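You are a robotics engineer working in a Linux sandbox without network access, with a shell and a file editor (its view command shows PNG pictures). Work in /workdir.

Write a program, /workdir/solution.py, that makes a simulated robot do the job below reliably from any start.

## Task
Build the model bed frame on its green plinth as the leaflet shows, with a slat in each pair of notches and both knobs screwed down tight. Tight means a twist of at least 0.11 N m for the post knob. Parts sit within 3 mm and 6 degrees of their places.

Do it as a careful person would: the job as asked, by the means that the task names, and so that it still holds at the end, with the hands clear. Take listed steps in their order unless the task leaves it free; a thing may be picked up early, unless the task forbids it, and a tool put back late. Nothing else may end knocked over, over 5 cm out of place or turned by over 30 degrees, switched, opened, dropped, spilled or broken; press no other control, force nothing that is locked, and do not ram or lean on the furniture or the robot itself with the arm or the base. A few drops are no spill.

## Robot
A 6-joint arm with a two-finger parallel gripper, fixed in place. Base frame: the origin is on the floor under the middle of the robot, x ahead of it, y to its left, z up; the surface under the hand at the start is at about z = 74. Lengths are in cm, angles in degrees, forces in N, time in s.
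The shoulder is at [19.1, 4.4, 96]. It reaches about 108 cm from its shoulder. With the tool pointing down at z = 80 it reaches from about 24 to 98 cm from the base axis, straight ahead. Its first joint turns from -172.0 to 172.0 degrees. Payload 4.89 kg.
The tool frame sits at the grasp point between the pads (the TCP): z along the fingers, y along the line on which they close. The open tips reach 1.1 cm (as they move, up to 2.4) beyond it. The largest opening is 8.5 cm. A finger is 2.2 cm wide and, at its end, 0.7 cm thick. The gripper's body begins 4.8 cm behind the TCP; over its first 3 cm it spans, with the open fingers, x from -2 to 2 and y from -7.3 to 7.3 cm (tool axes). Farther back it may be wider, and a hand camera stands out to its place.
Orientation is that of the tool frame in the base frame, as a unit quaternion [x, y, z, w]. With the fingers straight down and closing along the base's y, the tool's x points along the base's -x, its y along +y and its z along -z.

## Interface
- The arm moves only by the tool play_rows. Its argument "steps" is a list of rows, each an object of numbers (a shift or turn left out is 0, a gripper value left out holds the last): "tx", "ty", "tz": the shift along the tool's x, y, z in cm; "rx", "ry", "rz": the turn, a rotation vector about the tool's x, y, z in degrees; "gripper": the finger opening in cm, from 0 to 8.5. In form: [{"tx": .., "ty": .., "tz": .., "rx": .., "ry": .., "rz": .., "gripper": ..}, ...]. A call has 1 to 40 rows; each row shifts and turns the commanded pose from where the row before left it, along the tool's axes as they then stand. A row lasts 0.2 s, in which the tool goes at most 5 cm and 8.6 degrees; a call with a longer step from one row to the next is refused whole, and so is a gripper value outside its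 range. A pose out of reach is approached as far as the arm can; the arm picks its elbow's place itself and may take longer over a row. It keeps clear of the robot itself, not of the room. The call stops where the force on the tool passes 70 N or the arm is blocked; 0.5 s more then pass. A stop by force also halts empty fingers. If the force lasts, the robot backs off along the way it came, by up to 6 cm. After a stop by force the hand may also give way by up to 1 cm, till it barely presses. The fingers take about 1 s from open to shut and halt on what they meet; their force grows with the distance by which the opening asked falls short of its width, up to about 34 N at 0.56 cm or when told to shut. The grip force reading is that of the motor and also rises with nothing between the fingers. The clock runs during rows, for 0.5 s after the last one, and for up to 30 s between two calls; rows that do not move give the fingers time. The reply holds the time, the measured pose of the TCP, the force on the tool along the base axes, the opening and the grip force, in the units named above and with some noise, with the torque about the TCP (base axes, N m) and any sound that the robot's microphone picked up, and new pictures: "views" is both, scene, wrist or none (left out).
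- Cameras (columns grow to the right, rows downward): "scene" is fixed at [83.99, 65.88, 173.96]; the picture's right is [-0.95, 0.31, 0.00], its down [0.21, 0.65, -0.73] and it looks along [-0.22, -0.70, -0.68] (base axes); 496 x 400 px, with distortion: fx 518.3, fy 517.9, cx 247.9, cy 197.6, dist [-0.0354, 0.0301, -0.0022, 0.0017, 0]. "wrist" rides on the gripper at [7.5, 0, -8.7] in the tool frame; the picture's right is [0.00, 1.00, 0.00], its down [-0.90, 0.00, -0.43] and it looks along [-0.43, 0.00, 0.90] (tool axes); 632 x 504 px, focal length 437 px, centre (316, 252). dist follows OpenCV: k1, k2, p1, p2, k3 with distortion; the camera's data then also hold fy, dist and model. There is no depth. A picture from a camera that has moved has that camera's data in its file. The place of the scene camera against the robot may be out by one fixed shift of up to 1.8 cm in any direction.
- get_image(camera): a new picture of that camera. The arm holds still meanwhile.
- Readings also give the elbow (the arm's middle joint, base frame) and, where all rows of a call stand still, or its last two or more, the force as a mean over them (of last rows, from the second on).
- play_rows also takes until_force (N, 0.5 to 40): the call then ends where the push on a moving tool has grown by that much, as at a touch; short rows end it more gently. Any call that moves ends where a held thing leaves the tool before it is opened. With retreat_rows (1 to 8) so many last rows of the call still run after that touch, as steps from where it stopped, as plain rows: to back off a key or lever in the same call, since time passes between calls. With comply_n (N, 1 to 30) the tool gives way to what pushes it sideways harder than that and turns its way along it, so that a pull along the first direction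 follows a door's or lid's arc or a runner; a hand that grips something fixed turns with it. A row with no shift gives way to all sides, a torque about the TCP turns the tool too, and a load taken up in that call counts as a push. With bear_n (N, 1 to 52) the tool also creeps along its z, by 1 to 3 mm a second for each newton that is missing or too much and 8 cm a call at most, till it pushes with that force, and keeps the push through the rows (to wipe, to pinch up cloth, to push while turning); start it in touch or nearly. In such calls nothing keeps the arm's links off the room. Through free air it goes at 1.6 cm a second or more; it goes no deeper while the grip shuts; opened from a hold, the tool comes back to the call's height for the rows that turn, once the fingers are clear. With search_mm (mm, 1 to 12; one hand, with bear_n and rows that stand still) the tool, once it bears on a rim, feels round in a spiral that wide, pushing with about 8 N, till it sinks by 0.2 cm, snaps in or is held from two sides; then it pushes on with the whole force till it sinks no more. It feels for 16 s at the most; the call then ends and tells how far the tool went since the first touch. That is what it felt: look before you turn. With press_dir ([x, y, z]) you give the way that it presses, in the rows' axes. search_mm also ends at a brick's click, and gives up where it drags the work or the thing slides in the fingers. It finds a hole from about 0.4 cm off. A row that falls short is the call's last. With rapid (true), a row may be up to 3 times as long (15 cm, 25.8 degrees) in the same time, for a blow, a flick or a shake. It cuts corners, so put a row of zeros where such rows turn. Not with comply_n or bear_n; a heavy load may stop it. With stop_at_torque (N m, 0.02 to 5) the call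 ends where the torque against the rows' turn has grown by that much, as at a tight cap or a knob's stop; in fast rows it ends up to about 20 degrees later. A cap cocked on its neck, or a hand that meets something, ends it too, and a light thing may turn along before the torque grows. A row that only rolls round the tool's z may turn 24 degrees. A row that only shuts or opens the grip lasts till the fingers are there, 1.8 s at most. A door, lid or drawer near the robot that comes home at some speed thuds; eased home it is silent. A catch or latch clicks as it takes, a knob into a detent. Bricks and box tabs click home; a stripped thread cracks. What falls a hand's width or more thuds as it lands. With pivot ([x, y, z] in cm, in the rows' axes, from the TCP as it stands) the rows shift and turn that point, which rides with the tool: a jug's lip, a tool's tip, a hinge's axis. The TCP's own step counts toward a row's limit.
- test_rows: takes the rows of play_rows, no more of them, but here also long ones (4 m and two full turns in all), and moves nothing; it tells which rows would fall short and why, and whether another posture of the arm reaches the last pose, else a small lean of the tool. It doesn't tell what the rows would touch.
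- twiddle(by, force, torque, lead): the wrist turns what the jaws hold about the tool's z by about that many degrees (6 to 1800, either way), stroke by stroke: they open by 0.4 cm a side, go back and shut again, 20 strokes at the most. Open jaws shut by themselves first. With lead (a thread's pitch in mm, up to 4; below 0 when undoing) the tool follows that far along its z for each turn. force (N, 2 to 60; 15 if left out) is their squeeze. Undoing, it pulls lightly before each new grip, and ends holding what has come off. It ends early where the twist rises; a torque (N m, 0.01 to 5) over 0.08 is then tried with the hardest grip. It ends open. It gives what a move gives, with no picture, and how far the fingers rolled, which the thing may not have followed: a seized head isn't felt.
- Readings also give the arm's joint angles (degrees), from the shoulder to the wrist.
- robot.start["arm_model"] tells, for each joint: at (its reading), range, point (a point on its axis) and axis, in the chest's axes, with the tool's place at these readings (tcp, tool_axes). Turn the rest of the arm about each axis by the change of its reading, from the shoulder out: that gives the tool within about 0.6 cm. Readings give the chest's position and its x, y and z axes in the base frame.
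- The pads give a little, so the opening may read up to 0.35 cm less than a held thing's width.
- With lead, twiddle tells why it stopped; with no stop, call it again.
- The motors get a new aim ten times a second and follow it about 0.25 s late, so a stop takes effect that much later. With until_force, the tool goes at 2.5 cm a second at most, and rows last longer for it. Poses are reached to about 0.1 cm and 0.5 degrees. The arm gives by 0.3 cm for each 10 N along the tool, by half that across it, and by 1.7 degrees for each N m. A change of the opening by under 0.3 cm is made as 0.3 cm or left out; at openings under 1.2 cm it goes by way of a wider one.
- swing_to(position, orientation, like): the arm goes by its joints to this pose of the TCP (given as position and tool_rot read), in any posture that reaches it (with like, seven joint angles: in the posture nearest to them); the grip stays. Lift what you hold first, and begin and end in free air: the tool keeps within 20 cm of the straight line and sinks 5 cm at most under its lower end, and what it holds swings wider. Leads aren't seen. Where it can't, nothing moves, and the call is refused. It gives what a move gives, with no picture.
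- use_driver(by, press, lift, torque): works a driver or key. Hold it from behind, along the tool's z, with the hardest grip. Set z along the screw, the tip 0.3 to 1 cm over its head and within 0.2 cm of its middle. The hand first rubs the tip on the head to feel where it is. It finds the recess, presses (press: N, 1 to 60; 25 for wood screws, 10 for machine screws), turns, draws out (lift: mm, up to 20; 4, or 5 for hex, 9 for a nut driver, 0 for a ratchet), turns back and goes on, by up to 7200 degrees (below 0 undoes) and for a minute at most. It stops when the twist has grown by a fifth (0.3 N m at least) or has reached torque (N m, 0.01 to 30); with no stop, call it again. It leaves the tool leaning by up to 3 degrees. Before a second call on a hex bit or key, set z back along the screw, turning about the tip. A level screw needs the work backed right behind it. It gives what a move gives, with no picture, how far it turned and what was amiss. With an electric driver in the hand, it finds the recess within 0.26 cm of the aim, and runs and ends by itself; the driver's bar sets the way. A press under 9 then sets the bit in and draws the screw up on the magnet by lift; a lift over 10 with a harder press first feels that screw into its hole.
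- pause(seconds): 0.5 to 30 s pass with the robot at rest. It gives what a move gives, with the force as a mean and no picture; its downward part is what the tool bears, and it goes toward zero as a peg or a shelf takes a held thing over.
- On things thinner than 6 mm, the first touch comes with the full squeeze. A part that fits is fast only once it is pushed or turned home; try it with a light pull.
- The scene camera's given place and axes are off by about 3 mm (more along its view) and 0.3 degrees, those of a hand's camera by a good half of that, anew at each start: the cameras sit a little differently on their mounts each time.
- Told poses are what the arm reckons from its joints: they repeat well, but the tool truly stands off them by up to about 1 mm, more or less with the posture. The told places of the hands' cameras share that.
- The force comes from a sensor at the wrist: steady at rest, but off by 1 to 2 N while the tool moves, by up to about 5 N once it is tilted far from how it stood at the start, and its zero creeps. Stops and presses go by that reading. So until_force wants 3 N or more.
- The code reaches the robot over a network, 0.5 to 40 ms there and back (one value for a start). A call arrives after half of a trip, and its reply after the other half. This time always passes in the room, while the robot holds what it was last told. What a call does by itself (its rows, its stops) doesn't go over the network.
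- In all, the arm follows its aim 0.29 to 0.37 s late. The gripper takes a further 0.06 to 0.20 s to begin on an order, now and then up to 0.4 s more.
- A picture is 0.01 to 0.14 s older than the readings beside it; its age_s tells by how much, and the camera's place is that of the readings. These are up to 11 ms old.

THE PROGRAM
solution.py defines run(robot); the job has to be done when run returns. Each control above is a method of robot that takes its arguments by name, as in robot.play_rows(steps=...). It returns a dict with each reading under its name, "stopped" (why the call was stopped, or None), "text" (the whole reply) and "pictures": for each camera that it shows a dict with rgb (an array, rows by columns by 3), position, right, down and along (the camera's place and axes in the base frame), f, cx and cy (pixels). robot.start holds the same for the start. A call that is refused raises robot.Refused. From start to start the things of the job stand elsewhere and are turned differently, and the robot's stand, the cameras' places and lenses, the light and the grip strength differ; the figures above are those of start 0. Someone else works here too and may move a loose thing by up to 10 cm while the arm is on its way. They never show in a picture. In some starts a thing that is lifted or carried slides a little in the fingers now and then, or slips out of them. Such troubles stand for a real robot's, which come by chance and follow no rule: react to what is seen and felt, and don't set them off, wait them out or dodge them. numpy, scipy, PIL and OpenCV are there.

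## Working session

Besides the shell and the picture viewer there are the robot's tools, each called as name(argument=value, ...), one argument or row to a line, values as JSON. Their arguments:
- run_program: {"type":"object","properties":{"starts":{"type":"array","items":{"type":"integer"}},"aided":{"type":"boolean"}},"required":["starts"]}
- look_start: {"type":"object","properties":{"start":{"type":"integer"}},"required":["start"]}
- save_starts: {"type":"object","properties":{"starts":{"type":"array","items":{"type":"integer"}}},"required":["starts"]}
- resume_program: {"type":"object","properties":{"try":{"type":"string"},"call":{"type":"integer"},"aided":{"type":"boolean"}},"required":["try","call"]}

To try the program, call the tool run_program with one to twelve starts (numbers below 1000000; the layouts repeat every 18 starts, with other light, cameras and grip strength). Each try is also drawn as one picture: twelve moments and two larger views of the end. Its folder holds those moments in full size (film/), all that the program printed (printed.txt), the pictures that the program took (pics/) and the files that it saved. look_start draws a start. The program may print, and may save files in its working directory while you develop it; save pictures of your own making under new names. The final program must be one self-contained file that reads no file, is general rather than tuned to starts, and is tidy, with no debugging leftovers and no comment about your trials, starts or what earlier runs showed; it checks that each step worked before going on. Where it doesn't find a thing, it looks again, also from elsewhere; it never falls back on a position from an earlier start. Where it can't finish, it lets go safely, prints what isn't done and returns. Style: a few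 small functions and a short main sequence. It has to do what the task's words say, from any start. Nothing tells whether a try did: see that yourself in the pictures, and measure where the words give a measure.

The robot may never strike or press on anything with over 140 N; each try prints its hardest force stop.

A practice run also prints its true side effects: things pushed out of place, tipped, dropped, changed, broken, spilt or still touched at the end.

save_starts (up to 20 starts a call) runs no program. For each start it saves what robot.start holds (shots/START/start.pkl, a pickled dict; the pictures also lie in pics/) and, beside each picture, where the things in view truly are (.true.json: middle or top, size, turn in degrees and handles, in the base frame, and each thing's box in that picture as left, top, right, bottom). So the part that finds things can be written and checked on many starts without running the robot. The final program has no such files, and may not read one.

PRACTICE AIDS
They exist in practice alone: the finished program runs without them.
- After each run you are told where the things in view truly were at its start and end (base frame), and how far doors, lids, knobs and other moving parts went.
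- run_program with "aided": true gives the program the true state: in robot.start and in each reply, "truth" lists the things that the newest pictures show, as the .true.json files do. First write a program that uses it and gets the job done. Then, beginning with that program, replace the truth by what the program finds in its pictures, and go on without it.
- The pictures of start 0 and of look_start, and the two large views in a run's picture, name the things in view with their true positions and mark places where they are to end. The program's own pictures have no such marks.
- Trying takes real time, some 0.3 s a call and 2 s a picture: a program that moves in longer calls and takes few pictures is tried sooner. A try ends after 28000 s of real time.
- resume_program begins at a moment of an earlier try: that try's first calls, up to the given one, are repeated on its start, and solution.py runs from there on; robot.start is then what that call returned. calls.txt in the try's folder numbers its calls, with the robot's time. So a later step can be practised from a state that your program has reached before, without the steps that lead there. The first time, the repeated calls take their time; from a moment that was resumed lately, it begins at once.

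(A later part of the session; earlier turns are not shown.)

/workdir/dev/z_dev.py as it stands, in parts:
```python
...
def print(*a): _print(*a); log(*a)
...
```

```bash
cd /workdir; cat dev/f_plan.py dev/g_hand.py
```

```text
# ------------------------------------------------------------------ planning

# Where a part is gripped: its middle and width across the jaws, the height of the finger tips, the best
# and the widest offset toward the camera's end; then what carries it, and how deep it is let down there.
Kind = namedtuple("Kind", "middle width tips offset span carrier depth")
KINDS = {
    "headboard": Kind(0, 0.8, 9.0, 3, 5, "plinth", 0.8),
    "footboard": Kind(0, 0.8, 3.9, 3, 5, "plinth", 0.8),
    "rail": Kind(0.45, 1.7, 0.4, 0, 9, "board", 4.2),
    "beam": Kind(0, 1.2, 0.3, 4.5, 7.5, "board", 4.2),
    "slat": Kind(0, 1.6, 0.2, 1, 6.5, "rail", 1.8),
    "knob": Kind(0, 2.5, 0.9, 0, 0, "headboard", 0.5),
}
# A fallen board or knob is gripped along its x: the points where it can be, how far the tips go beyond them,
# and the width there. The other parts are bars, which are gripped across as they lie.
HANDLES = {"headboard": (list(product((-8, 8), [0], (0.7, 8.1, 12.5))), 0, 2),
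           "footboard": (list(product((-8, 8), [0], (0.7, 7.2))), 0.2, 2), "knob": ([(0, 0, 1.75)], 0.4, 2.5)}
THREAD, TIGHT = 0.6, 0.17
STEPS = [("headboard", pose((-12.5, 0, 1), -90 * Z)), ("footboard", pose((12.5, 0, 1), 90 * Z)),
         ("rail", pose((0, -8, 4))), ("rail", pose((0, 8, 4), 180 * Z)), ("beam", pose((0, 0, 3.6))),
         *[("slat", pose((x, 0, 5.2), 90 * Z)) for x in NOTCHES],
         *[("knob", pose((-12.5, 8 * side, 13.5 + THREAD))) for side in SIDES]]
Plan = namedtuple("Plan", "pick grasp goal")


def width_of(part):
    if part.roll and part.name not in HANDLES:
        return round(np.ptp(apply(resting(part.name, part.roll), CORNERS[part.name])[:, 1]), 1)
    return HANDLES[part.name][2] if part.roll else KINDS[part.name].width


def handle_grasps(name):
    """Grasps that can stand a fallen part up by a turn about the line on which the jaws close."""
    points, depth, width = HANDLES[name]
    for point, turn, yaw in product(points, range(-135, 136, 9), (-90, 90)):
        pick = pose(point, turn * X) @ pointing_down((2.4 - depth) * Z, yaw)
        if gaps(hand_boxes(width + 0.5), apply(inv(pick), EDGES[name][:, 0])).min() > 0.1:
            yield 0, pick, pick


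@lru_cache
def grasps(name, roll):
    """Ways to hold a part: the cost, and the tool's pose in the part's frame before and after the jaws shut.
    The two differ where the hand leans across a tall part, which the pads then turn in line with them."""
    if roll and name in HANDLES:
        return list(handle_grasps(name))
    kind, found = KINDS[name], []
    offsets = [x for x in kind.offset + 1.5 * np.arange(-8, 8) if abs(x) <= kind.span]
    yaws = range(0, 360, 30 if name == "knob" else 180)
    leans = [0] if roll or name in ("knob", "slat") else (0, -7, 7, -14, 14)
    for yaw, offset, tilt, lean in product(yaws, offsets, range(-42, 43, 6), leans):
        height = kind.tips + np.radians(1.1 * abs(tilt) + (kind.width / 2 + 0.8) * abs(lean))
        tips = inv(resting(name, roll)) @ pose((0, 0 if roll else kind.middle, height))
        hand = pointing_down(0 * Z, yaw) @ pose(offset * X, tilt * Y) @ pose(-2.4 * Z)
        cost = abs(tilt) / 8 + abs(offset - kind.offset) / 2 + abs(lean) / 1.5
        found.append((cost, tips @ pose(turn=lean * X) @ hand, tips @ hand))
    return found


def stances(name, seat):
    """The poses in which a part may be let go on its seat, each with its cost.
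    A slat may lean with one edge in the notches, to keep the hand off the headboard."""
    yaws = {"knob": range(0, 360, 30), "slat": (0, 180), "beam": (0, 180)}.get(name, [0])
    found = [(0, seat)]
    for side, lean in product(SIDES, (12, 15, 18, 21) if name == "slat" else ()):
        found.append((lean / 2, seat @ pose((0, 0.72 * side, 0.2), -lean * side * X) @ pose(-0.8 * side * Y)))
    return [(cost, stance @ pose(turn=yaw * Z)) for (cost, stance), yaw in product(found, yaws)]


def strain(bench, part, T, opening):
    """What it costs to have the tool here at work on the part; infinite where it can't be."""
    others, hand = bench.besides(part), hand_skin(opening)
    if not (reachable(T) and reachable(raised(T, 2))) or over_table(T, opening) < 0:
        return np.inf
    gap = room_for(T, opening, others)
    if gap < 0.15 or room_for(raised(T, 4), opening, others) < 0.15 or overhang(T, hand, bench.walls).any():
        return np.inf
    return np.clip([1 - gap, (abs(roll_of(T)) - 130) / 80, stretch(T) - ARM + 2.5, 20 * T[2, 2] + 14.5], 0, None).sum()


def plan(bench, part, goals):
    """The cheapest way to take the part where it is and bring it to one of its goals, or None."""
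    width, best, limit = width_of(part), None, np.inf
    for cost, pick, grasp in sorted(grasps(part.name, part.roll), key=lambda way: way[0]):
        if cost < limit:
            cost += strain(bench, part, part.pose @ pick, width + 1.2)
        for extra, goal in goals:
            if cost + extra < limit:
                total = cost + extra + strain(bench, part, goal @ grasp, width + 0.5)
                if total < limit:
                    best, limit = Plan(pick, grasp, goal), total
    return best


def free_spots(bench, part, roll):
    """Poses on the table, within reach, where the part would have room all round; each with its cost.
    Chance has a share in the cost, so that a spot which leads nowhere isn't chosen again and again."""
    spots, outline = [], skin(part.boxes, 2)
    for radius, azimuth, turn in product(range(49, 94, 4), range(-90, 30, 4), range(0, 360, 45)):
        spot = pose(radius * heading(azimuth) + TABLE * Z, (azimuth + turn) * Z) @ resting(part.name, roll)
        points = apply(spot, outline)
        if beyond(bench.table, points).max() < -4 and (gap := clearance(points, bench.besides(part), 7)) > 1.5:
            cost = 7 - gap + norm(spot[:3, 3] - part.position) / 15 + max(radius - 81, 0) / 3 + abs(roll) / 6
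            spots.append((cost + np.random.uniform(0, 3), spot))
    return sorted(spots, key=lambda spot: spot[0])[:48]


def props(bench, part):
    """Poses from which a fallen bar tips onto its foot, or the next side toward it. One end rests on the plinth's
    edge, which leaves room for the lower finger as the hand leans over."""
    plinth, half, found = bench.bed[0], part.boxes[0, 1, 0], []
    edges = [(15 * side, y, 90 - 90 * side) for side in SIDES for y in np.linspace(-9, 9, 5)]
    edges += [(x, 10.8 * side, 90 * side) for side in SIDES for x in np.linspace(-13, 13, 7)]
    roll, lap = {90: (25 if part.name == "rail" else 30, 1.4), -90: (-28, 1.85), -127: (-90, 1.4)}[part.roll]
    for (x, y, outward), swing, end in product(edges, range(-40, 41, 20), (0, 180)):
        ramp = plinth.pose @ pose((x, y, 2.1), (outward + swing) * Z) @ pose(turn=103 / (2 * half - lap) * Y)
        spot = ramp @ pose((half - lap) * X, end * Z) @ resting(part.name, roll)
        points = apply(spot, skin(part.boxes))
        gap = clearance(points, bench.besides(part)[len(bench.bed):], 2.5)
        if gap > 1.2 and clearance(points, bench.bed, 1) > 0.15 and beyond(bench.table, points).max() < -3:
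            found.append((abs(swing) / 20 + 2.5 - gap, spot))
    return found


def stroke_for(bench, part):
    """A way to draw a bar toward the robot with the finger tips on its nearer end: their pose and shift; or None."""
    half, _, height = part.boxes[0, 1]
    end = min((apply(part.pose, np.array([end * (half - 1.2), 0, height])) for end in SIDES), key=norm)
    ahead, outline = bearing(end - BASE), apply(part.pose, skin(part.boxes))
    for turn, tilt in product((0, 30, -30, 60, -60), range(6, 49, 6)):
        start = pointing_down(end, ahead) @ pose(turn=-tilt * Y) @ pose((-1.1, 0, -2.4))
        shift = -8 * heading(ahead + turn)
        path = np.vstack([outline + share * shift for share in np.linspace(0.2, 1.2, 6)])
        if (strain(bench, part, start, 0) + strain(bench, part, pose(shift) @ start, 0) < np.inf
                and clearance(path, bench.besides(part), 1) > 0.2):
            return start, shift
    return None


# ------------------------------------------------------------------ the work bench

class Bench:
    """The arm, and what it knows of the things round it. The plinth comes first in the bed."""

    def __init__(self, robot):
        self.arm, self.bed, self.loose, self.fixed = Arm(robot), [], [], []
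        self.held, self.grip, self.held_width = None, np.eye(4), 0
        self.table = self.walls = np.zeros((0, 4))

    @property
    def things(self):
        return self.bed + self.loose + self.fixed

    def besides(self, part):
        return [thing for thing in self.things if thing is not part]

    def hold(self, part):
        self.held, self.grip, self.held_width = part, inv(self.arm.tool) @ part.pose, self.arm.width

    def carry(self, way, **options):
        """Moves the arm and the part that it holds; returns whether they touched something."""
        stopped, part = self.arm.follow(way, **options), self.held
        if part:
            part.pose = self.arm.tool @ self.grip
            if self.arm.width < self.held_width - 0.4 or "left the tool" in (stopped or ""):
                self.held = None
                self.loose.remove(part)
                raise Trouble(f"the {part.name} slipped out")
        if stopped and not options:
            raise Trouble(f"the arm was stopped: {stopped}")
        return bool(stopped)

    def move(self, *goals, step=2.5, **options):
        return self.carry(through([self.arm.tool, *goals], step), **options)

    def load(self):
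        return apply(self.grip, skin(self.held.boxes)) if self.held else np.zeros((1, 3))

    def can_bring(self, goal):
        """Whether the part can be brought to the goal the way it is held, if only just."""
        T, opening = goal @ inv(self.grip), round(self.arm.width + 0.4, 1)
        return (stretch(T) < ARM and abs(roll_of(T)) < 174 and room_for(T, opening, self.besides(self.held)) > -0.2
                and (overhang(T, hand_skin(opening), self.walls) < 1).all())

    def within_bounds(self, T):
        """The pose, shifted off the walls and into reach."""
        points = np.vstack([hand_skin(round(self.arm.width, 1)), self.load()])
        return drawn_in(pose(-overhang(T, points, self.walls) @ self.walls[:, :3]) @ T)

    def lift_for(self, T):
        """By how much a pose has to be raised for the hand and its load to pass over everything."""
        others, opening, load = self.besides(self.held), round(self.arm.width, 1), self.load()
        for lift in range(45):
            above = self.within_bounds(raised(T, lift))
            points = apply(above, load)
            gap = clearance(points, others, room_for(above, opening, others))
            if gap > (1.2 if self.held else 2) and min(points[:, 2].min() - TABLE, over_table(above, opening)) > 0.7:
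                return lift
        raise Trouble("there is no clear way")

    def travel(self, goal):
        """Goes to the goal over what is in the way; a load is carried no higher than it takes."""
        level = (min if self.held else max)(self.arm.tool[2, 3], goal[2, 3])
        start, end = (raised(T, level - T[2, 3]) for T in (self.arm.tool, goal))
        line = [start] + between(start, end, 2.5)
        lifts, count = np.array([self.lift_for(T) for T in line]), np.arange(len(line))
        lifts = (lifts - 1.5 * (abs(count - count[:, None]) - 2).clip(0)).max(1)
        way = [self.within_bounds(raised(T, lift)) for T, lift in zip(line, lifts)]
        self.move(way[0], *way, way[-1], goal, step=3)

    def look_from(self, T):
        self.travel(self.within_bounds(raised(T, self.lift_for(T))))
        return self.arm.look()

    def seat(self, name, place):
        """Where a part belongs, as the things that carry its two ends really stand."""
        ends = []
        for end in SIDES:
            point = apply(place, end * X * BOXES[name][:, 1, 0].max())
            carrier = min((thing for thing in self.bed if KINDS[name].carrier in thing.name),
                          key=lambda thing: norm(thing.place[:3, 3] - point))
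            ends.append(apply(carrier.pose @ inv(carrier.place), point))
        return pose(np.mean(ends, 0), bearing(ends[1] - ends[0]) * Z)

    def watch_bed(self, views):
        if fit_either(self.bed, views, self.things, AT_REST, NUDGED) < 0.45:
            raise Trouble("the bed isn't where it was")


# ------------------------------------------------------------------ looking round

def overlook(bench, target, ahead, height=42):
    """A picture from high up with the target near its middle."""
    return bench.look_from(pointing_down(target - 10 * heading(ahead) + height * Z, ahead))


def find_plinth(bench):
    """Looks round from high up for the plinth's green, then at it. A bed that has been moved follows it."""
    high, views = np.r_[bench.arm.tool[:2, 3], TABLE + 42], []
    for turns in ((0, -60, 60), (120, 170, -120)):
        views += [bench.look_from(pointing_down(high, bearing(high) + turn)) for turn in turns]
        for turn in (-20, 20):
            score, green = next(candidates("plinth", views, []))
            views += [overlook(bench, green[:3, 3], bearing(green[:3, 3]) + turn)] if score > 0.25 else []
        if plinth := find("plinth", views, []):
            bench.bed = bench.bed or [plinth]
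            was = inv(bench.bed[0].pose)
            change = max((plinth.pose @ pose(turn=yaw * Z) @ was for yaw in (0, 180)), key=np.trace)
            return set_poses(bench.bed, [change @ thing.pose for thing in bench.bed])
    raise Trouble("the plinth isn't in sight")


def bed_is_there(bench):
    views = [overlook(bench, plinth.position, bearing(plinth.position), 30) for plinth in bench.bed[:1]]
    return bool(views) and fit(bench.bed, views, bench.bed, ROUGHLY) > 0.6


def map_table(bench, turn):
    """Looks round from over the plinth, for the camera's mount, the leaflet, the table's edges and the walls."""
    arm, plinth = bench.arm, bench.bed[0]
    ahead = bearing(plinth.position) + turn
    views = [bench.look_from(pointing_down(plinth.position + 42 * Z, ahead + yaw) @ pose(turn=-18 * Y))
             for yaw in (-80, 0, 80)]
    close = [bench.look_from(pointing_down(plinth.position + height * Z, ahead + yaw))
             for yaw, height in ((125, 24), (35, 20), (-55, 24), (-145, 20))]
    fit(bench.bed, close, bench.bed, ROUGHLY)
    if len(bench.bed) == 1 and calibrate(arm, plinth, close) < 0.75:
        raise Trouble("the plinth isn't where it was")
    bench.watch_bed(close)
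    if not (leaflet := find("leaflet", views + close, bench.bed)):
        raise Trouble("the leaflet isn't in sight")
    bench.fixed, bench.table = [leaflet], table_edges(views + close, [leaflet])
    bench.walls = bench.table[beyond(bench.table, BASE) < 0] - (0, 0, 0, 1)
    return views + close


def sweep(bench, turn):
    """Pictures all along the table, taken from its front."""
    front, plinth = max(bench.table, key=lambda edge: beyond(edge[None], BASE)[0]), bench.bed[0]
    middle = plinth.position - front[:3] * (beyond(front[None], plinth.position) + 22)
    return [overlook(bench, middle + along * np.cross(front[:3], Z), bearing(-front) + turn, 38)
            for along in (-36, -14, 14, 36)]


def find_parts(bench, views):
    """Makes the list of loose parts anew; returns whether all are there. Those now due may have been dropped."""
    due = STEPS[len(bench.bed) - 1][0]
    bench.loose = [part for part in bench.loose
                   if part.position[2] > TABLE + 0.5 and fit([part], views, bench.things, ASKEW) > 0.65]
    for name, count in Counter(name for name, _ in STEPS).items():
        for _ in range(count - sum(thing.name == name for thing in bench.things)):
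            if part := find(name, views, bench.things):
                bench.loose.append(part)
                part.doubtful = name == due or part.roll != 0
    return len(bench.bed + bench.loose) > len(STEPS)


def survey(bench, turn):
    """Finds everything afresh; where a part is missing, it looks again from other sides."""
    high = np.r_[bench.arm.tool[:2, 3], TABLE + 42]
    bench.travel(bench.within_bounds(pointing_down(high, bearing(high))))
    bench.arm.grip(8.5)
    if not bed_is_there(bench):
        find_plinth(bench)
    views = map_table(bench, turn)
    for more in (0, 50, -50):
        views += sweep(bench, turn + more)
        if find_parts(bench, views):
            return


# ------------------------------------------------------------------ handling

def take(bench, part, goals):
    """Looks at the part from close by, grips it for the way to one of its goals and lifts it a little."""
    arm, width = bench.arm, width_of(part)
    arm.grip(width + 1.2)
    pick = part.pose @ plan(bench, part, goals).pick
    view = bench.look_from(pose(11 * unit(Z - pick[:3, 2])) @ pick)
    if fit([part], [view], bench.things, ROUGHLY) < 0.5 or not (way := plan(bench, part, goals)):
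        raise Trouble(f"the {part.name} isn't where it was")
    pick = part.pose @ way.pick
    bench.travel(raised(pick, 4))
    if fit([part], [arm.look()], bench.things, SEATED) < 0.4:
        raise Trouble(f"the {part.name} has been moved")
    if bench.move(pick, step=0.5, until_force=5):
        raise Trouble(f"the fingers met something at the {part.name}")
    slack = (inv(pick) @ arm.tool)[:3, 3] * (1, 0, 1)
    arm.grip(0)
    if abs(arm.width - width + 0.1) > 0.35:
        raise Trouble(f"the {part.name} isn't in the fingers")
    part.pose = arm.tool @ inv(way.grasp @ pose(slack))
    bench.hold(part)
    bench.move(raised(arm.tool, 1.5), step=1)
    return way


def line_up(bench, place, stance, attempt):
    """Carries the part over its seat and lines it up by sight; returns the height that it has to reach."""
    arm, part = bench.arm, bench.held
    kind, aside = KINDS[part.name], bench.bed[0].pose[:3, :3] @ ((0.8, 0, 0), (1.2, 0.6, 0.6), (0.5, -0.6, 1))[attempt]
    bench.travel(pose(aside + (kind.depth + 1.5) * Z) @ bench.seat(part.name, place) @ stance @ inv(bench.grip))
    view = arm.look()
    if fit_either([part], [view], bench.things, AS_GRIPPED, SLID, 0.03 if attempt else 0.12) < 0.4:
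        raise Trouble(f"the {part.name} has shifted in the fingers")
    bench.hold(part)
    bench.watch_bed([view])
    goal = bench.seat(part.name, place) @ stance
    if not bench.can_bring(goal):
        raise Trouble(f"the {part.name} can't be put in as it is held")
    gate = raised(goal, kind.depth + 0.5) @ inv(bench.grip)
    bench.move(gate, step=1)
    arm.settle(gate)
    return goal[2, 3]


def let_down(bench, height, first_grip):
    """Lowers the part till it bears, and on a rim feels round for the opening; returns whether it went in.
    The part may hang as it was first gripped or as it was last seen."""
    arm = bench.arm
    low, high = sorted(arm.tool[2, 3] + height - (arm.tool @ grip)[2, 3] for grip in (first_grip, bench.grip))
    bench.move(raised(arm.tool, low - 0.4 - arm.tool[2, 3]), step=0.2, until_force=7)
    for radius in (0.12, 0.22):
        if arm.tool[2, 3] > high + 0.25:
            circle = [pose(radius * heading(a)) @ arm.tool for a in range(0, 361, 45)] + [arm.tool] * 3
            bench.carry(circle, bear_n=5, press_dir=list(-arm.tool[2, :3]))
    return arm.tool[2, 3] < high + 0.25


def let_go(bench):
    """Opens the fingers a little and draws them off upward."""
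    arm = bench.arm
    arm.grip(min(arm.width + 0.6, 8.5))
    bench.held = None
    bench.move(drawn_in(raised(arm.tool, 2)), drawn_in(raised(arm.tool, 7)), step=2)


def set_down(bench, spot):
    """Lowers the part onto the spot and draws the fingers back the way they point."""
    arm, part = bench.arm, bench.held
    bench.travel(raised(spot, 1.5) @ inv(bench.grip))
    bench.move(raised(spot, -0.6) @ inv(bench.grip), step=0.1, until_force=3)
    arm.grip(arm.width + 0.5)
    part.pose, part.doubtful, bench.held = spot, True, None
    bench.move(drawn_in(arm.tool @ pose(-3 * Z)), step=0.5)
    let_go(bench)


def examine(bench, part):
    """Looks at a loose part from three sides for the way it lies."""
    along, results = part.pose[:3, 0], []
    height = max(TABLE, apply(part.pose, CORNERS[part.name] * (0, 1, 1))[:, 2].min())
    bench.arm.grip(8.5)
    views = [bench.look_from(pointing_down(part.middle + 13 * Z, bearing(along) + turn)) for turn in (-90, 0, 90)]
    for _ in range(2):
        ground = frame([*part.middle[:2], height], along, unit(Z - along[2] * along))
        for roll, turn in product((0, *ROLLS[part.name]), range(0, 360, 15 if part.name == "knob" else 180)):
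            part.pose = ground @ pose(turn=turn * Z) @ resting(part.name, roll)
            results.append((fit_either([part], views, bench.things, TOPPLED, PROPPED) - 0.03 * bool(roll), part.pose))
        share, part.pose = max(results, key=lambda result: result[0])
    part.doubtful = False
    if share < 0.55:
        raise Trouble(f"the {part.name} isn't where it was")


def draw(bench, part, start, shift):
    """Presses the shut finger tips on the part and draws it along."""
    arm, part.doubtful = bench.arm, True
    arm.grip(0)
    bench.travel(raised(start, 1.5))
    if bench.move(raised(start, -0.5), step=0.15, until_force=3):
        bench.move(pose(shift) @ arm.tool, step=0.4, bear_n=6, press_dir=list(-arm.tool[2, :3]))
        part.pose = pose(shift) @ part.pose
    bench.move(drawn_in(raised(arm.tool, 6)))


def rearrange(bench, part):
    """Takes one step toward having the part upright and within easy reach; returns whether there was one."""
    bar = part.name not in HANDLES
    rolls = {part.roll} if bar else {0, part.roll, min(part.roll, 90)}
    spots = [spot for roll in rolls for spot in free_spots(bench, part, roll)]
    if way := plan(bench, part, spots + (props(bench, part) if bar and part.roll else [])):
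        set_down(bench, take(bench, part, [(0, way.goal)]).goal)
    elif bar and not part.roll and (stroke := stroke_for(bench, part)):
        draw(bench, part, *stroke)
    else:
        return False
    return True


def choose(bench, name, goals):
    """A loose part of that name, made ready to go straight to one of the goals. The handiest comes first."""
    for part in sorted((part for part in bench.loose if part.name == name),
                       key=lambda part: (bool(part.roll) or not plan(bench, part, goals), norm(part.position))):
        for _ in range(6):
            if part.doubtful:
                examine(bench, part)
            if not part.roll and plan(bench, part, goals):
                return part
            if not rearrange(bench, part):
                break
    raise Trouble(f"no {name} is in sight that can be put in")


def put_in(bench, name, place):
    """Takes a part of that name and leaves it on its seat."""
    seat = bench.seat(name, place)
    part = choose(bench, name, stances(name, seat))
    stance, grip = inv(seat) @ take(bench, part, stances(name, seat)).goal, bench.grip
    if not any(let_down(bench, line_up(bench, place, stance, attempt), grip) for attempt in range(3)):
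        raise Trouble(f"the {name} doesn't go in")
    let_go(bench)
    return part


def tighten(bench, knob, place):
    """Turns the knob down its thread till the twist holds at the set torque."""
    arm, ahead = bench.arm, bearing(knob.position)
    arm.grip(3.6)
    view = bench.look_from(pointing_down(knob.position + 12 * Z, ahead))
    bench.watch_bed([view])
    seat = knob.pose = bench.seat("knob", place)
    if fit([knob], [view], bench.things, ROUGHLY) < 0.45 or not sits(knob, seat):
        raise Trouble("the knob isn't on its stud")
    above = pointing_down(seat[:3, 3] + 6.3 * Z, ahead)
    bench.move(above)
    arm.settle(above)
    if bench.move(raised(arm.tool, -3), step=0.4, until_force=5):
        raise Trouble("the fingers met something at the knob")
    for _ in range(6):
        stopped = arm.read(arm.robot.twiddle(by=1200, force=15, torque=TIGHT, lead=1))
        if "torque asked for" in (stopped or "") and arm.reply["fingers rolled"] < 15:
            return let_go(bench)
    raise Trouble("the knob doesn't get tight")


def sits(part, seat):
    """Whether the part is over its seat, with no corner higher than it should be."""
    tops = [apply(where, skin(part.boxes, 30))[:, 2] for where in (part.pose, seat)]
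    return norm((part.pose - seat)[:2, 3]) < 0.5 and (tops[0] - tops[1]).max() < 0.3


def confirm(bench, part, place):
    """Checks from two sides that the part sits in its place, and notes how each part of the bed stands."""
    part.pose = bench.seat(part.name, place)
    views = [bench.look_from(pointing_down(part.position + 13 * Z, bearing(side * part.pose[:3, 1]))) for side in SIDES]
    bench.watch_bed(views)
    for thing in bench.bed:
        fit([thing], views, bench.things, SEATED)
    seat = part.pose = bench.seat(part.name, place)
    if fit_either([part], views, bench.things, SEATED, ASKEW) < 0.45 or not sits(part, seat):
        raise Trouble(f"the {part.name} doesn't sit in its place")


def free_hand(bench):
    """Sets down what the hand holds, and lifts the hand clear."""
    part = bench.held
    for _, spot in free_spots(bench, part, part.roll) if part else ():
        if bench.can_bring(spot):
            return set_down(bench, spot)
    if part:
        bench.move(raised(bench.arm.tool, TABLE - 1 - part.position[2]), step=0.3, until_force=3)
    let_go(bench)
```

```bash
cd /workdir; cat dev/h_main.py dev/z_dev.py; cat dev/mk.sh dev/sum.sh dev/lg.sh; cat dev/rl.py dev/scen.py
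```

```text
# ------------------------------------------------------------------ the job

def build(bench):
    """Does the leaflet's steps that are still to do. The head is the plinth's end nearer to the robot."""
    plinth = bench.bed[0]
    if len(bench.bed) == 1 and plinth.pose[:3, 0] @ (plinth.position - BASE) < 0:
        plinth.pose = plinth.pose @ pose(turn=180 * Z)
    for name, place in STEPS[len(bench.bed) - 1:]:
        there = [part for part in bench.loose if part.name == name and sits(part, bench.seat(name, place))]
        part = there[0] if there else put_in(bench, name, place)
        if name == "knob":
            tighten(bench, part, place)
            place = raised(place, -THREAD)
        confirm(bench, part, place)
        part.place = place
        bench.loose.remove(part)
        bench.bed.append(part)


def run(robot):
    bench = Bench(robot)
    for turn in 3 * (0, 20, -20, 10):
        try:
            free_hand(bench)
            survey(bench, turn)
            build(bench)
            break
        except (Trouble, robot.Refused) as trouble:
            print(f"Trouble: {trouble}.")
    with suppress(Trouble, robot.Refused):
        free_hand(bench)
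    left = [name for name, _ in STEPS[len(bench.bed[1:]):]]
    print(f"Not done: {', '.join(left)}." if left else "The bed is built.")

import time, pickle, sys
np.set_printoptions(precision=2, suppress=True, linewidth=200)
NAMES={'model plinth':'plinth','model headboard':'headboard','model footboard':'footboard','side rail':'rail','center beam':'beam','bed slat':'slat','post knob':'knob','bed frame leaflet':'leaflet'}
DEV=dict(truth=[],n=0,bench=None,looks=[],fits=[])
def log(*a,level=1):
    line=' '.join(str(x) for x in ('%6.1f'%DEV['bench'].arm.reply['time'] if DEV['bench'] else '',*a))
    open('log.txt','a').write(('  ' if level==1 else '# ')+line+'\n')
def diff(A,B):
    D=inv(A)@B; return '%s %s'%(D[:3,3],np.round(turn_of(D),1))
def against_truth(part):
    c=[t for t in DEV['truth'] if NAMES.get(t['name'])==part.name]
    if not c: return ''
    mid=apply(part.pose,part.hull.mean(0)[:,0]); t=min(c,key=lambda t:norm(t['centre']-mid))
    y=t['yaw']+{'headboard':-90,'footboard':-90,'slat':90}.get(part.name,0)
    return 'truth %s yaw %.1f tilt %s'%((t['centre']-mid)@part.pose[:3,:3],(y-bearing(part.pose[:3,0])+90)%180-90,t['tilt'])
class Spy:
    def __init__(s,robot): s.r=robot; s.start=robot.start; s.Refused=robot.Refused; DEV['truth']=robot.start.get('truth',[])
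    def __getattr__(s,k):
        def call(**kw):
            o=getattr(s.r,k)(**kw)
            if k=='get_image': DEV['truth']=o.get('truth',[]); DEV['pic']={a:b for a,b in list(o['pictures'].values())[0].items() if a!='rgb'}
            if k=='twiddle': log('   twiddle',o['fingers rolled'],o['stopped'],o['position'],o['wrist_force'])
            if k=='play_rows' and o['stopped'] and 'as much as was asked' not in o['stopped']: log('   STOP',o['position'],o['stopped'][:90])
            return o
        return call
def wrap(where,name,after=None,before=None):
    f=where[name] if isinstance(where,dict) else getattr(where,name)
    def g(*a,**k):
        c=before(*a,**k) if before else None
        r=f(*a,**k)
        if after: after(r,c,*a,**k)
        return r
    if isinstance(where,dict): where[name]=g
    else: setattr(where,name,g)
G=globals()
def state(things): return [(t.name,t.pose,t.place) for t in things]
def _init(r,c,b,robot): DEV['bench']=b
wrap(Bench,'__init__',_init)
def _look(v,c,arm):
    v.n=len(DEV['looks']); DEV['looks'].append(dict(pic=DEV['pic'],tool=arm.tool,width=arm.width,mount=arm.mount,truth=DEV['truth'],time=arm.reply['time'],why=[sys._getframe(k).f_code.co_name for k in (2,3,4)]))
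wrap(Arm,'look',_look)
def _fit0(group,views,things,spread): return group[0].pose,state(things),[sys._getframe(k).f_code.co_name for k in (2,3,4,5)]
def _fit(q,c,group,views,things,spread):
    kind=[k for k in ('SPOTTED','ROUGHLY','ASKEW','AS_GRIPPED','SLID','AT_REST','NUDGED','SEATED','TOPPLED','PROPPED') if G[k] is spread][0]
    DEV['fits'].append(dict(q=q,kind=kind,why=c[2],views=[v.n for v in views],things=c[1],group=[things.index(t) for t in group],after=group[0].pose,mount=DEV['bench'].arm.mount))
    if c[2][0] not in ('find','confirm') and 'examine' not in c[2]:
        log('   fit',[w for w in c[2] if w not in('watch_bed','fit_either')][0],group[0].name,kind,'v%d q%.2f'%(views[-1].n,q),diff(c[0],group[0].pose),against_truth(group[0]) if len(group)==1 and len(views)<3 else '',level=2)
wrap(G,'fit',_fit,_fit0)
wrap(G,'find',lambda r,c,name,views,*a: log('   find',name,'NONE' if r is None else '%s %.0f %s'%(r.position,bearing(r.pose[:3,0]),name in ROLLS and r.roll),level=1 if r is None else 2))
wrap(G,'calibrate',lambda r,c,arm,*a: log('calibrate %.2f'%r,diff(MOUNT,arm.mount)))
wrap(G,'survey',lambda r,c,b,turn: log('survey',len(b.bed),len(b.loose),(-b.table[:,3]).round(1)))
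wrap(G,'put_in',None,lambda b,name,place: log(name))
wrap(G,'set_down',None,lambda b,spot: log('   SET DOWN',spot[:3,3],'roll %.0f'%np.degrees(np.arctan2(spot[2,1],spot[2,2])),'hand %.0f -> %.0f'%tuple(np.degrees(np.arccos(min(1,-T[2,2]))) for T in (b.arm.tool,spot@inv(b.grip)))))
wrap(G,'examine',lambda r,c,b,p: log('   examine',p.name,'roll',p.roll,p.middle,'%.0f'%bearing(p.pose[:3,0]),against_truth(p),{k:round(float(max(f['q'] for f in DEV['fits'][c:] if Thing(p.name,f['after']).roll==k)),2) for k in (0,*ROLLS[p.name])}),lambda b,p: len(DEV['fits']))
wrap(G,'draw',None,lambda b,p,s,d: log('   DRAW',s[:3,3],'tilt %.0f'%np.degrees(np.arccos(-s[2,2])),d))
wrap(G,'let_down',lambda r,c,b,h,g: log('   down %.2f'%(b.held.position[2]-h),'' if r else 'NOT IN',level=2 if r else 1))
wrap(Bench,'carry',lambda r,c,b,way,**k: 'bear_n' in k and b.held and log('   WIGGLE %.2f'%(b.held.position[2]-c)),lambda b,way,**k: b.held and b.held.position[2])
_print=print
def print(*a): _print(*a); log(*a)
_run=run
def run(robot):
    t0=time.time()
    try: _run(Spy(robot))
    finally:
        log('real %.0f s cpu %.0f'%(time.time()-t0,time.process_time())); pickle.dump((DEV['looks'],DEV['fits']),open('state.pkl','wb'))
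cd /workdir; cat dev/[a-h]_*.py "$@" > solution.py; python -m py_compile solution.py && wc -l solution.py
cd /workdir
for d in runs/$1_*; do echo "== ${d#runs/}"; grep -v '^#' $d/log.txt | grep -v "twiddle\|calibrate\|survey 1 13\|examine headboard roll 0" | awk '{ if (NF==2 && $2 ~ /^(headboard|footboard|rail|beam|slat|knob)$/) {n++; last=$2"#"n; next} $1=int($1); if(last!=""){printf "[%s] ", last; last=""} print }' | cut -c1-130 | head -${2:-30}; done
cd /workdir; for d in runs/$1_*; do grep -v "find \(slat\|knob\|leaflet\|beam\)\|map_table\|bed_is_there\|plinth \(AT_REST\|NUDGED\)" $d/log.txt | cut -c1-165 | head -${2:-45}; done
import sys; sys.path.insert(0,'/workdir/dev')
from util import *
import cv2
class Run:
    def __init__(s,name):
        s.dir=glob.glob('/workdir/runs/'+name)[0]
        s.looks,s.fits=pickle.load(open(s.dir+'/state.pkl','rb'))
        s.files=sorted(glob.glob(s.dir+'/pics/*_wrist.png'))[-len(s.looks):]
        s.arm=FakeArm(); s.arm.mount=s.looks[-1]['mount']; s.cache={}
    def view(s,i):
        if i not in s.cache:
            l=s.looks[i]; s.arm.tool,s.arm.width=l['tool'],l['width']
            s.cache[i]=View(dict(l['pic'],rgb=cv2.imread(s.files[i])[...,::-1]),s.arm)
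        return s.cache[i]
    def views(s,why,upto=999): return [s.view(i) for i,l in enumerate(s.looks[:upto]) if set(why.split())&set(l['why'])]
    def truth(s,upto=20):
        tr=[]
        for l in s.looks[:upto]:
            for t in l['truth']:
                if t['name'] in NAMES and not any(t['name']==u['name'] and np.allclose(t['centre'],u['centre'],atol=.3) for u in tr): tr.append(t)
        return [truth_thing(t) for t in tr]
    def things(s,k):
        out=[]
        for n,p,pl in s.fits[k]['things']:
            t=Thing(n,p); t.place=pl; out.append(t)
        return out
def over(view,group,things,scale=2,crop=None):
    im=cv2.resize((255*(view.rgb[...,::-1].clip(0,255)/255)**.7).astype(np.uint8),None,fx=scale,fy=scale,interpolation=cv2.INTER_CUBIC)
    e=view.edges(group,things,2); P=(view.project(e.points)+.5)*scale-.5
    for u,w in zip(P,e.weights):
        if w>.05: cv2.circle(im,(int(round(u[0])),int(round(u[1]))),1,(0,255,0) if w>.6 else (255,128,0),-1)
    if crop:
        c=((view.project(apply(group[0].pose,group[0].hull.mean(0)[:,0]))*scale).astype(int)); im=cv2.copyMakeBorder(im,crop,crop,crop,crop,0)[max(c[1],0):max(c[1],0)+2*crop,max(c[0],0):max(c[0],0)+2*crop]
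    return im
def montage(ims,n,out='/workdir/tmp/m.png'):
    ims=list(ims)
    while len(ims)%n: ims.append(ims[0]*0)
    cv2.imwrite(out,np.vstack([np.hstack(ims[i:i+n]) for i in range(0,len(ims),n)]))
def bench_of(r,k,table=None):
    b=Bench.__new__(Bench); th=r.things(k)
    b.arm=r.arm; b.held=None; b.grip=np.eye(4)
    b.bed=[th[0]]+[t for t in th[1:] if not np.allclose(t.place,np.eye(4))]
    b.fixed=[t for t in th if t.name=='leaflet']; b.loose=[t for t in th if t not in b.bed+b.fixed]
    m=r.arm.mount; V=r.views('map_table',20)[:7]
    b.table=table_edges(V,b.fixed); b.walls=b.table[beyond(b.table,BASE)<0]-(0,0,0,1)
    return b
def why(b,part,T,opening):
    others,hand=b.besides(part),hand_skin(opening)
    return 'str %.1f roll %.0f z %.2f gap %s up %.2f over %s'%(stretch(raised(T,2)),roll_of(T),apply(T,hand)[:,2].min()-74,{o.name:round(float(g),2) for o in others if (g:=room_for(T,opening,[o]))<.6},room_for(raised(T,4),opening,others),overhang(T,hand,b.walls))
# usage: scen.py RUN TIME STEPS [extra.py] : build a solution that restores the bench as of sim time TIME and does STEPS more steps
from rl import *
import subprocess
run,t,n=sys.argv[1],float(sys.argv[2]),int(sys.argv[3])
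r=Run(run); k=max(k for k,f in enumerate(r.fits) if r.looks[f['views'][-1]]['time']<=t and f['why'][0]!='find')
b=bench_of(r,k)
st=lambda L:[(t.name,t.pose.tolist(),t.place.tolist()) for t in L]
src=f'''
STATE={dict(bed=st(b.bed),fixed=st(b.fixed),loose=st(b.loose),table=b.table.tolist(),walls=b.walls.tolist(),mount=r.arm.mount.tolist())!r}
def _restore(b):
    for k in ('bed','fixed','loose'):
        for n,p,pl in STATE[k]:
            t=Thing(n,np.array(p)); t.place=np.array(pl); getattr(b,k).append(t)
    b.table,b.walls,b.arm.mount=(np.array(STATE[k]) for k in ('table','walls','mount'))
_b0=Bench.__init__
def _b1(b,robot): _b0(b,robot); _restore(b)
Bench.__init__=_b1
_survey=survey; FIRST=[1]
def scenario(b): return False
def survey(b,turn):
    if FIRST and FIRST.pop() and scenario(b): return
    _survey(b,turn)
_confirm=confirm; LEFT=[{n}]
class Done(BaseException): pass
def confirm(*a):
    _confirm(*a); LEFT[0]-=1
    if not LEFT[0]: raise Done
_fh=free_hand; TRIES=[2]
def free_hand(b):
    TRIES[0]-=1
    if TRIES[0]<0: raise Done
    _fh(b)
_run2=run
def run(robot):
    with suppress(Done): _run2(robot)
'''
open('/workdir/tmp/y_state.py','w').write(src)
print(len(b.bed),len(b.loose),subprocess.run(['sh','dev/mk.sh','dev/z_dev.py','tmp/y_state.py',*sys.argv[4:]],capture_output=True,text=True,cwd='/workdir'))
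```

```bash
cd /workdir; ls runs/043_start100 runs/043_start100/film; sed -n '1,400p' runs/043_start100/log.txt | grep -v "find \(slat\|knob\|leaflet\|beam\)" | awk '{t=($1=="#")?$2:$1; if (t>380 && t<600) print}' | cut -c1-190 | head -70; sed -n '150,165p' runs/043_start100/calls.txt | cut -c1-250; tail -20 runs/043_start100/printed.txt
```

```text
runs/043_start100:
calls.txt
film
film.png
log.txt
pics
printed.txt
solution.py
state.pkl

runs/043_start100/film:
00_0s.png
01_45s.png
02_101s.png
03_217s.png
04_308s.png
05_461s.png
06_806s.png
07_1181s.png
08_1593s.png
09_1917s.png
10_2242s.png
11_2620s.png
#  397.4    fit map_table plinth ROUGHLY v43 q0.90 [-0.01 -0.    0.  ] [-0. -0. -0.] 
#  397.4    fit map_table plinth AT_REST v43 q0.90 [ 0.   -0.    0.01] [-0.  0. -0.] 
#  397.4    fit map_table plinth NUDGED v43 q0.90 [ 0.   -0.    0.01] [-0.  0. -0.] 
#  430.5    find rail [ 92.91 -12.52  74.46] 128 90
   430.5 survey 4 10 [ 93.  -41.   26.9 112.4]
   430.5 rail
   484.3    examine rail roll 90 [ 94.14 -11.62  74.89] 128 truth [-0.04 -0.09 -0.08] yaw 0.2 tilt 90 {0: 0.47, 90: 0.99, -90: 0.87, -127: 0.75}
#  522.9    fit take rail ROUGHLY v51 q0.99 [ 0.02 -0.   -0.01] [-0. -0. -0.] truth [-0.06 -0.09 -0.08] yaw 0.2 tilt 90
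#  526.9    fit take rail SEATED v52 q0.97 [ 0.05 -0.   -0.  ] [-0. -0.  0.] truth [-0.11 -0.09 -0.08] yaw 0.2 tilt 90
   531.8    SET DOWN [72.87  0.22 75.41] roll 25 hand 12 -> 65
   541.8    STOP [73.25, -2.08, 79.56] stopped in row 29: the held thing left the tool; the commanded pose is now the measured on
   548.3 Trouble: the rail slipped out.
#  568.5    fit bed_is_there plinth ROUGHLY v53 q0.93 [0.03 0.01 0.  ] [-0.  -0.   0.1] 
150 484.3 s get_image
151 515.8 s play_rows
152 522.9 s play_rows
153 523.0 s get_image
154 526.9 s play_rows
155 526.9 s get_image
156 529.3 s play_rows
157 530.8 s play_rows
158 531.8 s play_rows
159 541.8 s play_rows
160 548.3 s play_rows
161 549.3 s play_rows
162 551.0 s play_rows
163 559.9 s play_rows
164 562.8 s play_rows
165 564.6 s play_rows
Trouble: the rail slipped out.
Trouble: the rail slipped out.
Trouble: no rail is in sight that can be put in.
Trouble: no rail is in sight that can be put in.
Trouble: no rail is in sight that can be put in.
Trouble: no rail is in sight that can be put in.
Trouble: no rail is in sight that can be put in.
Trouble: no rail is in sight that can be put in.
Trouble: no rail is in sight that can be put in.
Trouble: no rail is in sight that can be put in.
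Trouble: no rail is in sight that can be put in.
Trouble: no rail is in sight that can be put in.
Not done: rail, beam, slat, slat, slat, slat, slat, slat, knob, knob.
```

```bash
cd /workdir; cat tmp/x2.py; cat tmp/x3.py; cat dev/util.py; cat dev/ed.py; cat > solution.py <<'E'
def run(robot):
    print(robot.start["text"][:1500])
    robot.get_image(camera="wrist"); robot.get_image(camera="scene")
E
```

```text
def snap(b,tag):
    o=b.arm.robot.r.get_image(camera='wrist'); cv2.imwrite('snap_%s.png'%tag,o['pictures']['wrist']['rgb'][...,::-1])
    t=[t for t in o['truth'] if t['name']=='side rail' and t['centre'][2]<78.5]
    log('SNAP',tag,b.arm.tool[:3,3],b.arm.width,b.arm.reply['wrist_force'],[(x['centre'],x['tilt'],x['yaw']) for x in t])
def set_down(bench, spot):
    arm, part = bench.arm, bench.held
    bench.travel(raised(spot, 1.5) @ inv(bench.grip)); snap(bench,'0'); log(spot@inv(bench.grip))
    bench.move(raised(spot, -0.6) @ inv(bench.grip), step=0.1, until_force=3); snap(bench,'1')
    arm.grip(arm.width + 0.5); snap(bench,'2')
    part.pose, part.doubtful, bench.held = spot, True, None
    for k in range(3): bench.move(drawn_in(arm.tool @ pose(-1 * Z)), step=0.5); snap(bench,str(3+k))
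    raise Done
def scenario(b):
    p=[t for t in b.loose if t.name=='rail'][0]; p.doubtful=True
    return True

def scenario(b):
    for p in b.loose: p.doubtful=p.name=='rail'
    return True
import sys,pickle,glob,time,types
import numpy as np
np.set_printoptions(precision=3,suppress=True,linewidth=180)
def lib(*names):
    src=''.join(open(f).read() for f in sorted(glob.glob('/workdir/dev/[a-h]_*.py')))
    m=types.ModuleType('lib'); exec(compile(src,'lib','exec'),m.__dict__); return m
L=lib(); globals().update({k:v for k,v in L.__dict__.items() if not k.startswith('__')})
NAMES={'model plinth':'plinth','model headboard':'headboard','model footboard':'footboard','side rail':'rail','center beam':'beam','bed slat':'slat','post knob':'knob','bed frame leaflet':'leaflet'}
def truth_thing(t):
    k=NAMES[t['name']]; y=t['yaw']+{'headboard':-90,'footboard':-90,'slat':90}.get(k,0)
    return Thing(k,pose([*t['centre'][:2],74],y*Z)@pose([0,-{'headboard':.7,'footboard':.7,'rail':.45}.get(k,0),0]))
class FakeArm:
    def __init__(s): s.mount=MOUNT
def load(i):
    V=pickle.load(open(f'/workdir/data/survey{i}.pkl','rb')); arm=FakeArm(); views=[]
    for v in V:
        arm.tool,arm.width=v['tool'],v['width']; views.append(View(v['pic'],arm))
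    tr=[]
    for v in V:
        for t in v['truth']:
            if not any(t['name']==u['name'] and t['centre']==u['centre'] for u in tr): tr.append(t)
    return arm,views,[truth_thing(t) for t in tr]
def overlay(view,things,scale=1,blockers=None):
    im=cv2.resize(view.rgb[...,::-1].clip(0,255).astype(np.uint8),None,fx=scale,fy=scale,interpolation=cv2.INTER_CUBIC)
    for t in things:
        P=apply(t.pose,EDGES[t.name][:,0]); P=P[view.sees(P,blockers or things)]
        for u in (view.project(P)+.5)*scale-.5: im[int(round(u[1])),int(round(u[0]))]=(0,255,0)
    return im
def sub(p,old,new):
    p='/workdir/dev/'+p; s=open(p).read(); assert s.count(old)==1,(p,old,s.count(old)); open(p,'w').write(s.replace(old,new))
def cut(p,a,b):
    s=open('/workdir/dev/'+p).read(); i=s.index(a); return s[i:s.index(b,i)] if b else s[i:]
```

resume_program(
  try="043_start100",
  call=159,
  aided=true,
)

```text
start 100: the program ran to its end; ended at 542 s after 2 calls; force stops 0; side effects: bd rail1 is still touched; picture: runs/044_start100/film.png
truly, at the start (base frame, cm): model plinth middle [71.0, -24.1, 74.9], turned -36.0 degrees; model headboard middle [95.2, 10.5, 80.8], turned -53.0 degrees; model footboard middle [61.9, -43.5, 77.6], turned 59.0 degrees; side rail middle [78.3, -3.8, 75.5], turned 135.0 degrees; side rail middle [100.3, -10.0, 75.5], turned 121.0 degrees; center beam middle [50.5, -12.4, 74.8], turned -139.0 degrees; bed slat middle [49.3, -29.5, 74.4], turned -146.0 degrees; bed slat middle [52.2, -57.7, 74.4], turned -124.0 degrees; bed slat middle [40.4, -31.9, 74.4], turned -107.0 degrees; bed slat middle [55.5, -46.8, 74.4], turned -138.0 degrees; bed slat middle [62.4, -59.4, 74.4], turned -135.0 degrees; bed slat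 middle [35.7, -45.4, 74.4], turned 74.0 degrees; post knob middle [81.5, 5.8, 75.4], turned -171.0 degrees; post knob middle [105.8, -2.3, 75.4], turned 35.0 degrees
truly, at the end (base frame, cm): model plinth middle [71.0, -24.1, 74.9], turned -36.0 degrees; model headboard middle [61.4, -17.2, 81.8], turned -36.0 degrees; model footboard middle [80.6, -31.0, 78.6], turned 144.0 degrees; side rail middle [66.6, -30.2, 79.5], turned -36.0 degrees; side rail middle [81.3, -3.8, 82.1], turned -158.0 degrees; center beam middle [50.5, -12.4, 74.8], turned -139.0 degrees; bed slat middle [49.3, -29.5, 74.4], turned -146.0 degrees; bed slat middle [52.2, -57.7, 74.4], turned -124.0 degrees; bed slat middle [40.4, -31.9, 74.4], turned -107.0 degrees; bed slat middle [55.5, -46.8, 74.4], turned -138.0 degrees; bed slat middle [62.4, -59.4, 74.4], turned -135.0 degrees; bed slat middle [35.7, -45.4, 74.4], turned 74.0 degrees; post knob middle [81.5, 5.8, 75.4], turned -171.0 degrees; post knob middle [105.8, -2.3, 75.4], turned 35.0 degrees; bed frame leaflet middle [89.5, -45.7, 87.3], turned -134.0 degrees
time: 541.8
position: [80.94, -5.18, 84.61]
tool_rot: [-0.078, 0.947, 0.241, -0.198]
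wrist_force: [1.0, 1.5, 0.1]
ft_torque: [-0.26, 0.04, 0.14]
grip_width: 3.0
finger_force: 36.9
joint angles: [-19.2, 63.6, 0.0, 34.1, 64.4, 74.6, -33.2]
elbow: [42.18, -11.89, 114.91]
joints allow a turn about the tool's z of: [200.0, -140.0]
chest position: [-0.0, 0.01, 95.98]
chest axes: [[1.0, 0.0, 0.0], [0.0, 1.0, 0.0], [0.0, 0.0, 1.0]]
```

resume_program(
  try="043_start100",
  call=160,
  aided=true,
)

```text
start 100: the program ran to its end; ended at 548 s after 2 calls; force stops 0; side effects: bd rail1 is still touched; picture: runs/045_start100/film.png
truly, at the start (base frame, cm): model plinth middle [71.0, -24.1, 74.9], turned -36.0 degrees; model headboard middle [95.2, 10.5, 80.8], turned -53.0 degrees; model footboard middle [61.9, -43.5, 77.6], turned 59.0 degrees; side rail middle [78.3, -3.8, 75.5], turned 135.0 degrees; side rail middle [100.3, -10.0, 75.5], turned 121.0 degrees; center beam middle [50.5, -12.4, 74.8], turned -139.0 degrees; bed slat middle [49.3, -29.5, 74.4], turned -146.0 degrees; bed slat middle [52.2, -57.7, 74.4], turned -124.0 degrees; bed slat middle [40.4, -31.9, 74.4], turned -107.0 degrees; bed slat middle [55.5, -46.8, 74.4], turned -138.0 degrees; bed slat middle [62.4, -59.4, 74.4], turned -135.0 degrees; bed slat middle [35.7, -45.4, 74.4], turned 74.0 degrees; post knob middle [81.5, 5.8, 75.4], turned -171.0 degrees; post knob middle [105.8, -2.3, 75.4], turned 35.0 degrees
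truly, at the end (base frame, cm): model plinth middle [71.0, -24.1, 74.9], turned -36.0 degrees; model headboard middle [61.4, -17.2, 81.8], turned -36.0 degrees; model footboard middle [80.6, -31.0, 78.6], turned 144.0 degrees; side rail middle [66.6, -30.2, 79.5], turned -36.0 degrees; side rail middle [72.8, 0.6, 78.5], turned -126.0 degrees; center beam middle [50.5, -12.4, 74.8], turned -139.0 degrees; bed slat middle [49.3, -29.5, 74.4], turned -146.0 degrees; bed slat middle [52.2, -57.7, 74.4], turned -124.0 degrees; bed slat middle [40.4, -31.9, 74.4], turned -107.0 degrees; bed slat middle [55.5, -46.8, 74.4], turned -138.0 degrees; bed slat middle [62.4, -59.4, 74.4], turned -135.0 degrees; bed slat middle [35.7, -45.4, 74.4], turned 74.0 degrees; post knob middle [81.5, 5.8, 75.4], turned -171.0 degrees; post knob middle [105.8, -2.3, 75.4], turned 35.0 degrees
time: 548.2
position: [73.25, -2.11, 79.62]
tool_rot: [-0.312, 0.785, 0.498, -0.196]
wrist_force: [1.8, 1.2, 0.0]
ft_torque: [-0.22, 0.04, 0.27]
grip_width: 3.0
finger_force: 36.9
joint angles: [-21.5, 72.6, 0.0, 32.0, 42.2, 67.3, -78.8]
elbow: [43.98, -14.19, 108.71]
joints allow a turn about the tool's z of: [250.0, -90.0]
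chest position: [-0.0, 0.01, 95.98]
chest axes: [[1.0, 0.0, 0.0], [0.0, 1.0, 0.0], [0.0, 0.0, 1.0]]
```

```bash
cd /workdir; ls runs/045_start100/pics runs/044_start100/pics; cat > tmp/a.py <<'E'
import cv2,glob,numpy as np
ims=[]
for r in ('044','045'):
    fs=sorted(glob.glob(f'/workdir/runs/{r}_start100/pics/*.png'))[-2:]
    row=[cv2.resize(cv2.imread(f),(632,504)) for f in fs]; ims.append(np.hstack(row))
cv2.imwrite('/workdir/tmp/m.png',np.vstack(ims))
E
./py tmp/a.py
```

```text
runs/044_start100/pics:
192_wrist.json
192_wrist.png
193_scene.json
193_scene.png

runs/045_start100/pics:
194_wrist.json
194_wrist.png
195_scene.json
195_scene.png
```

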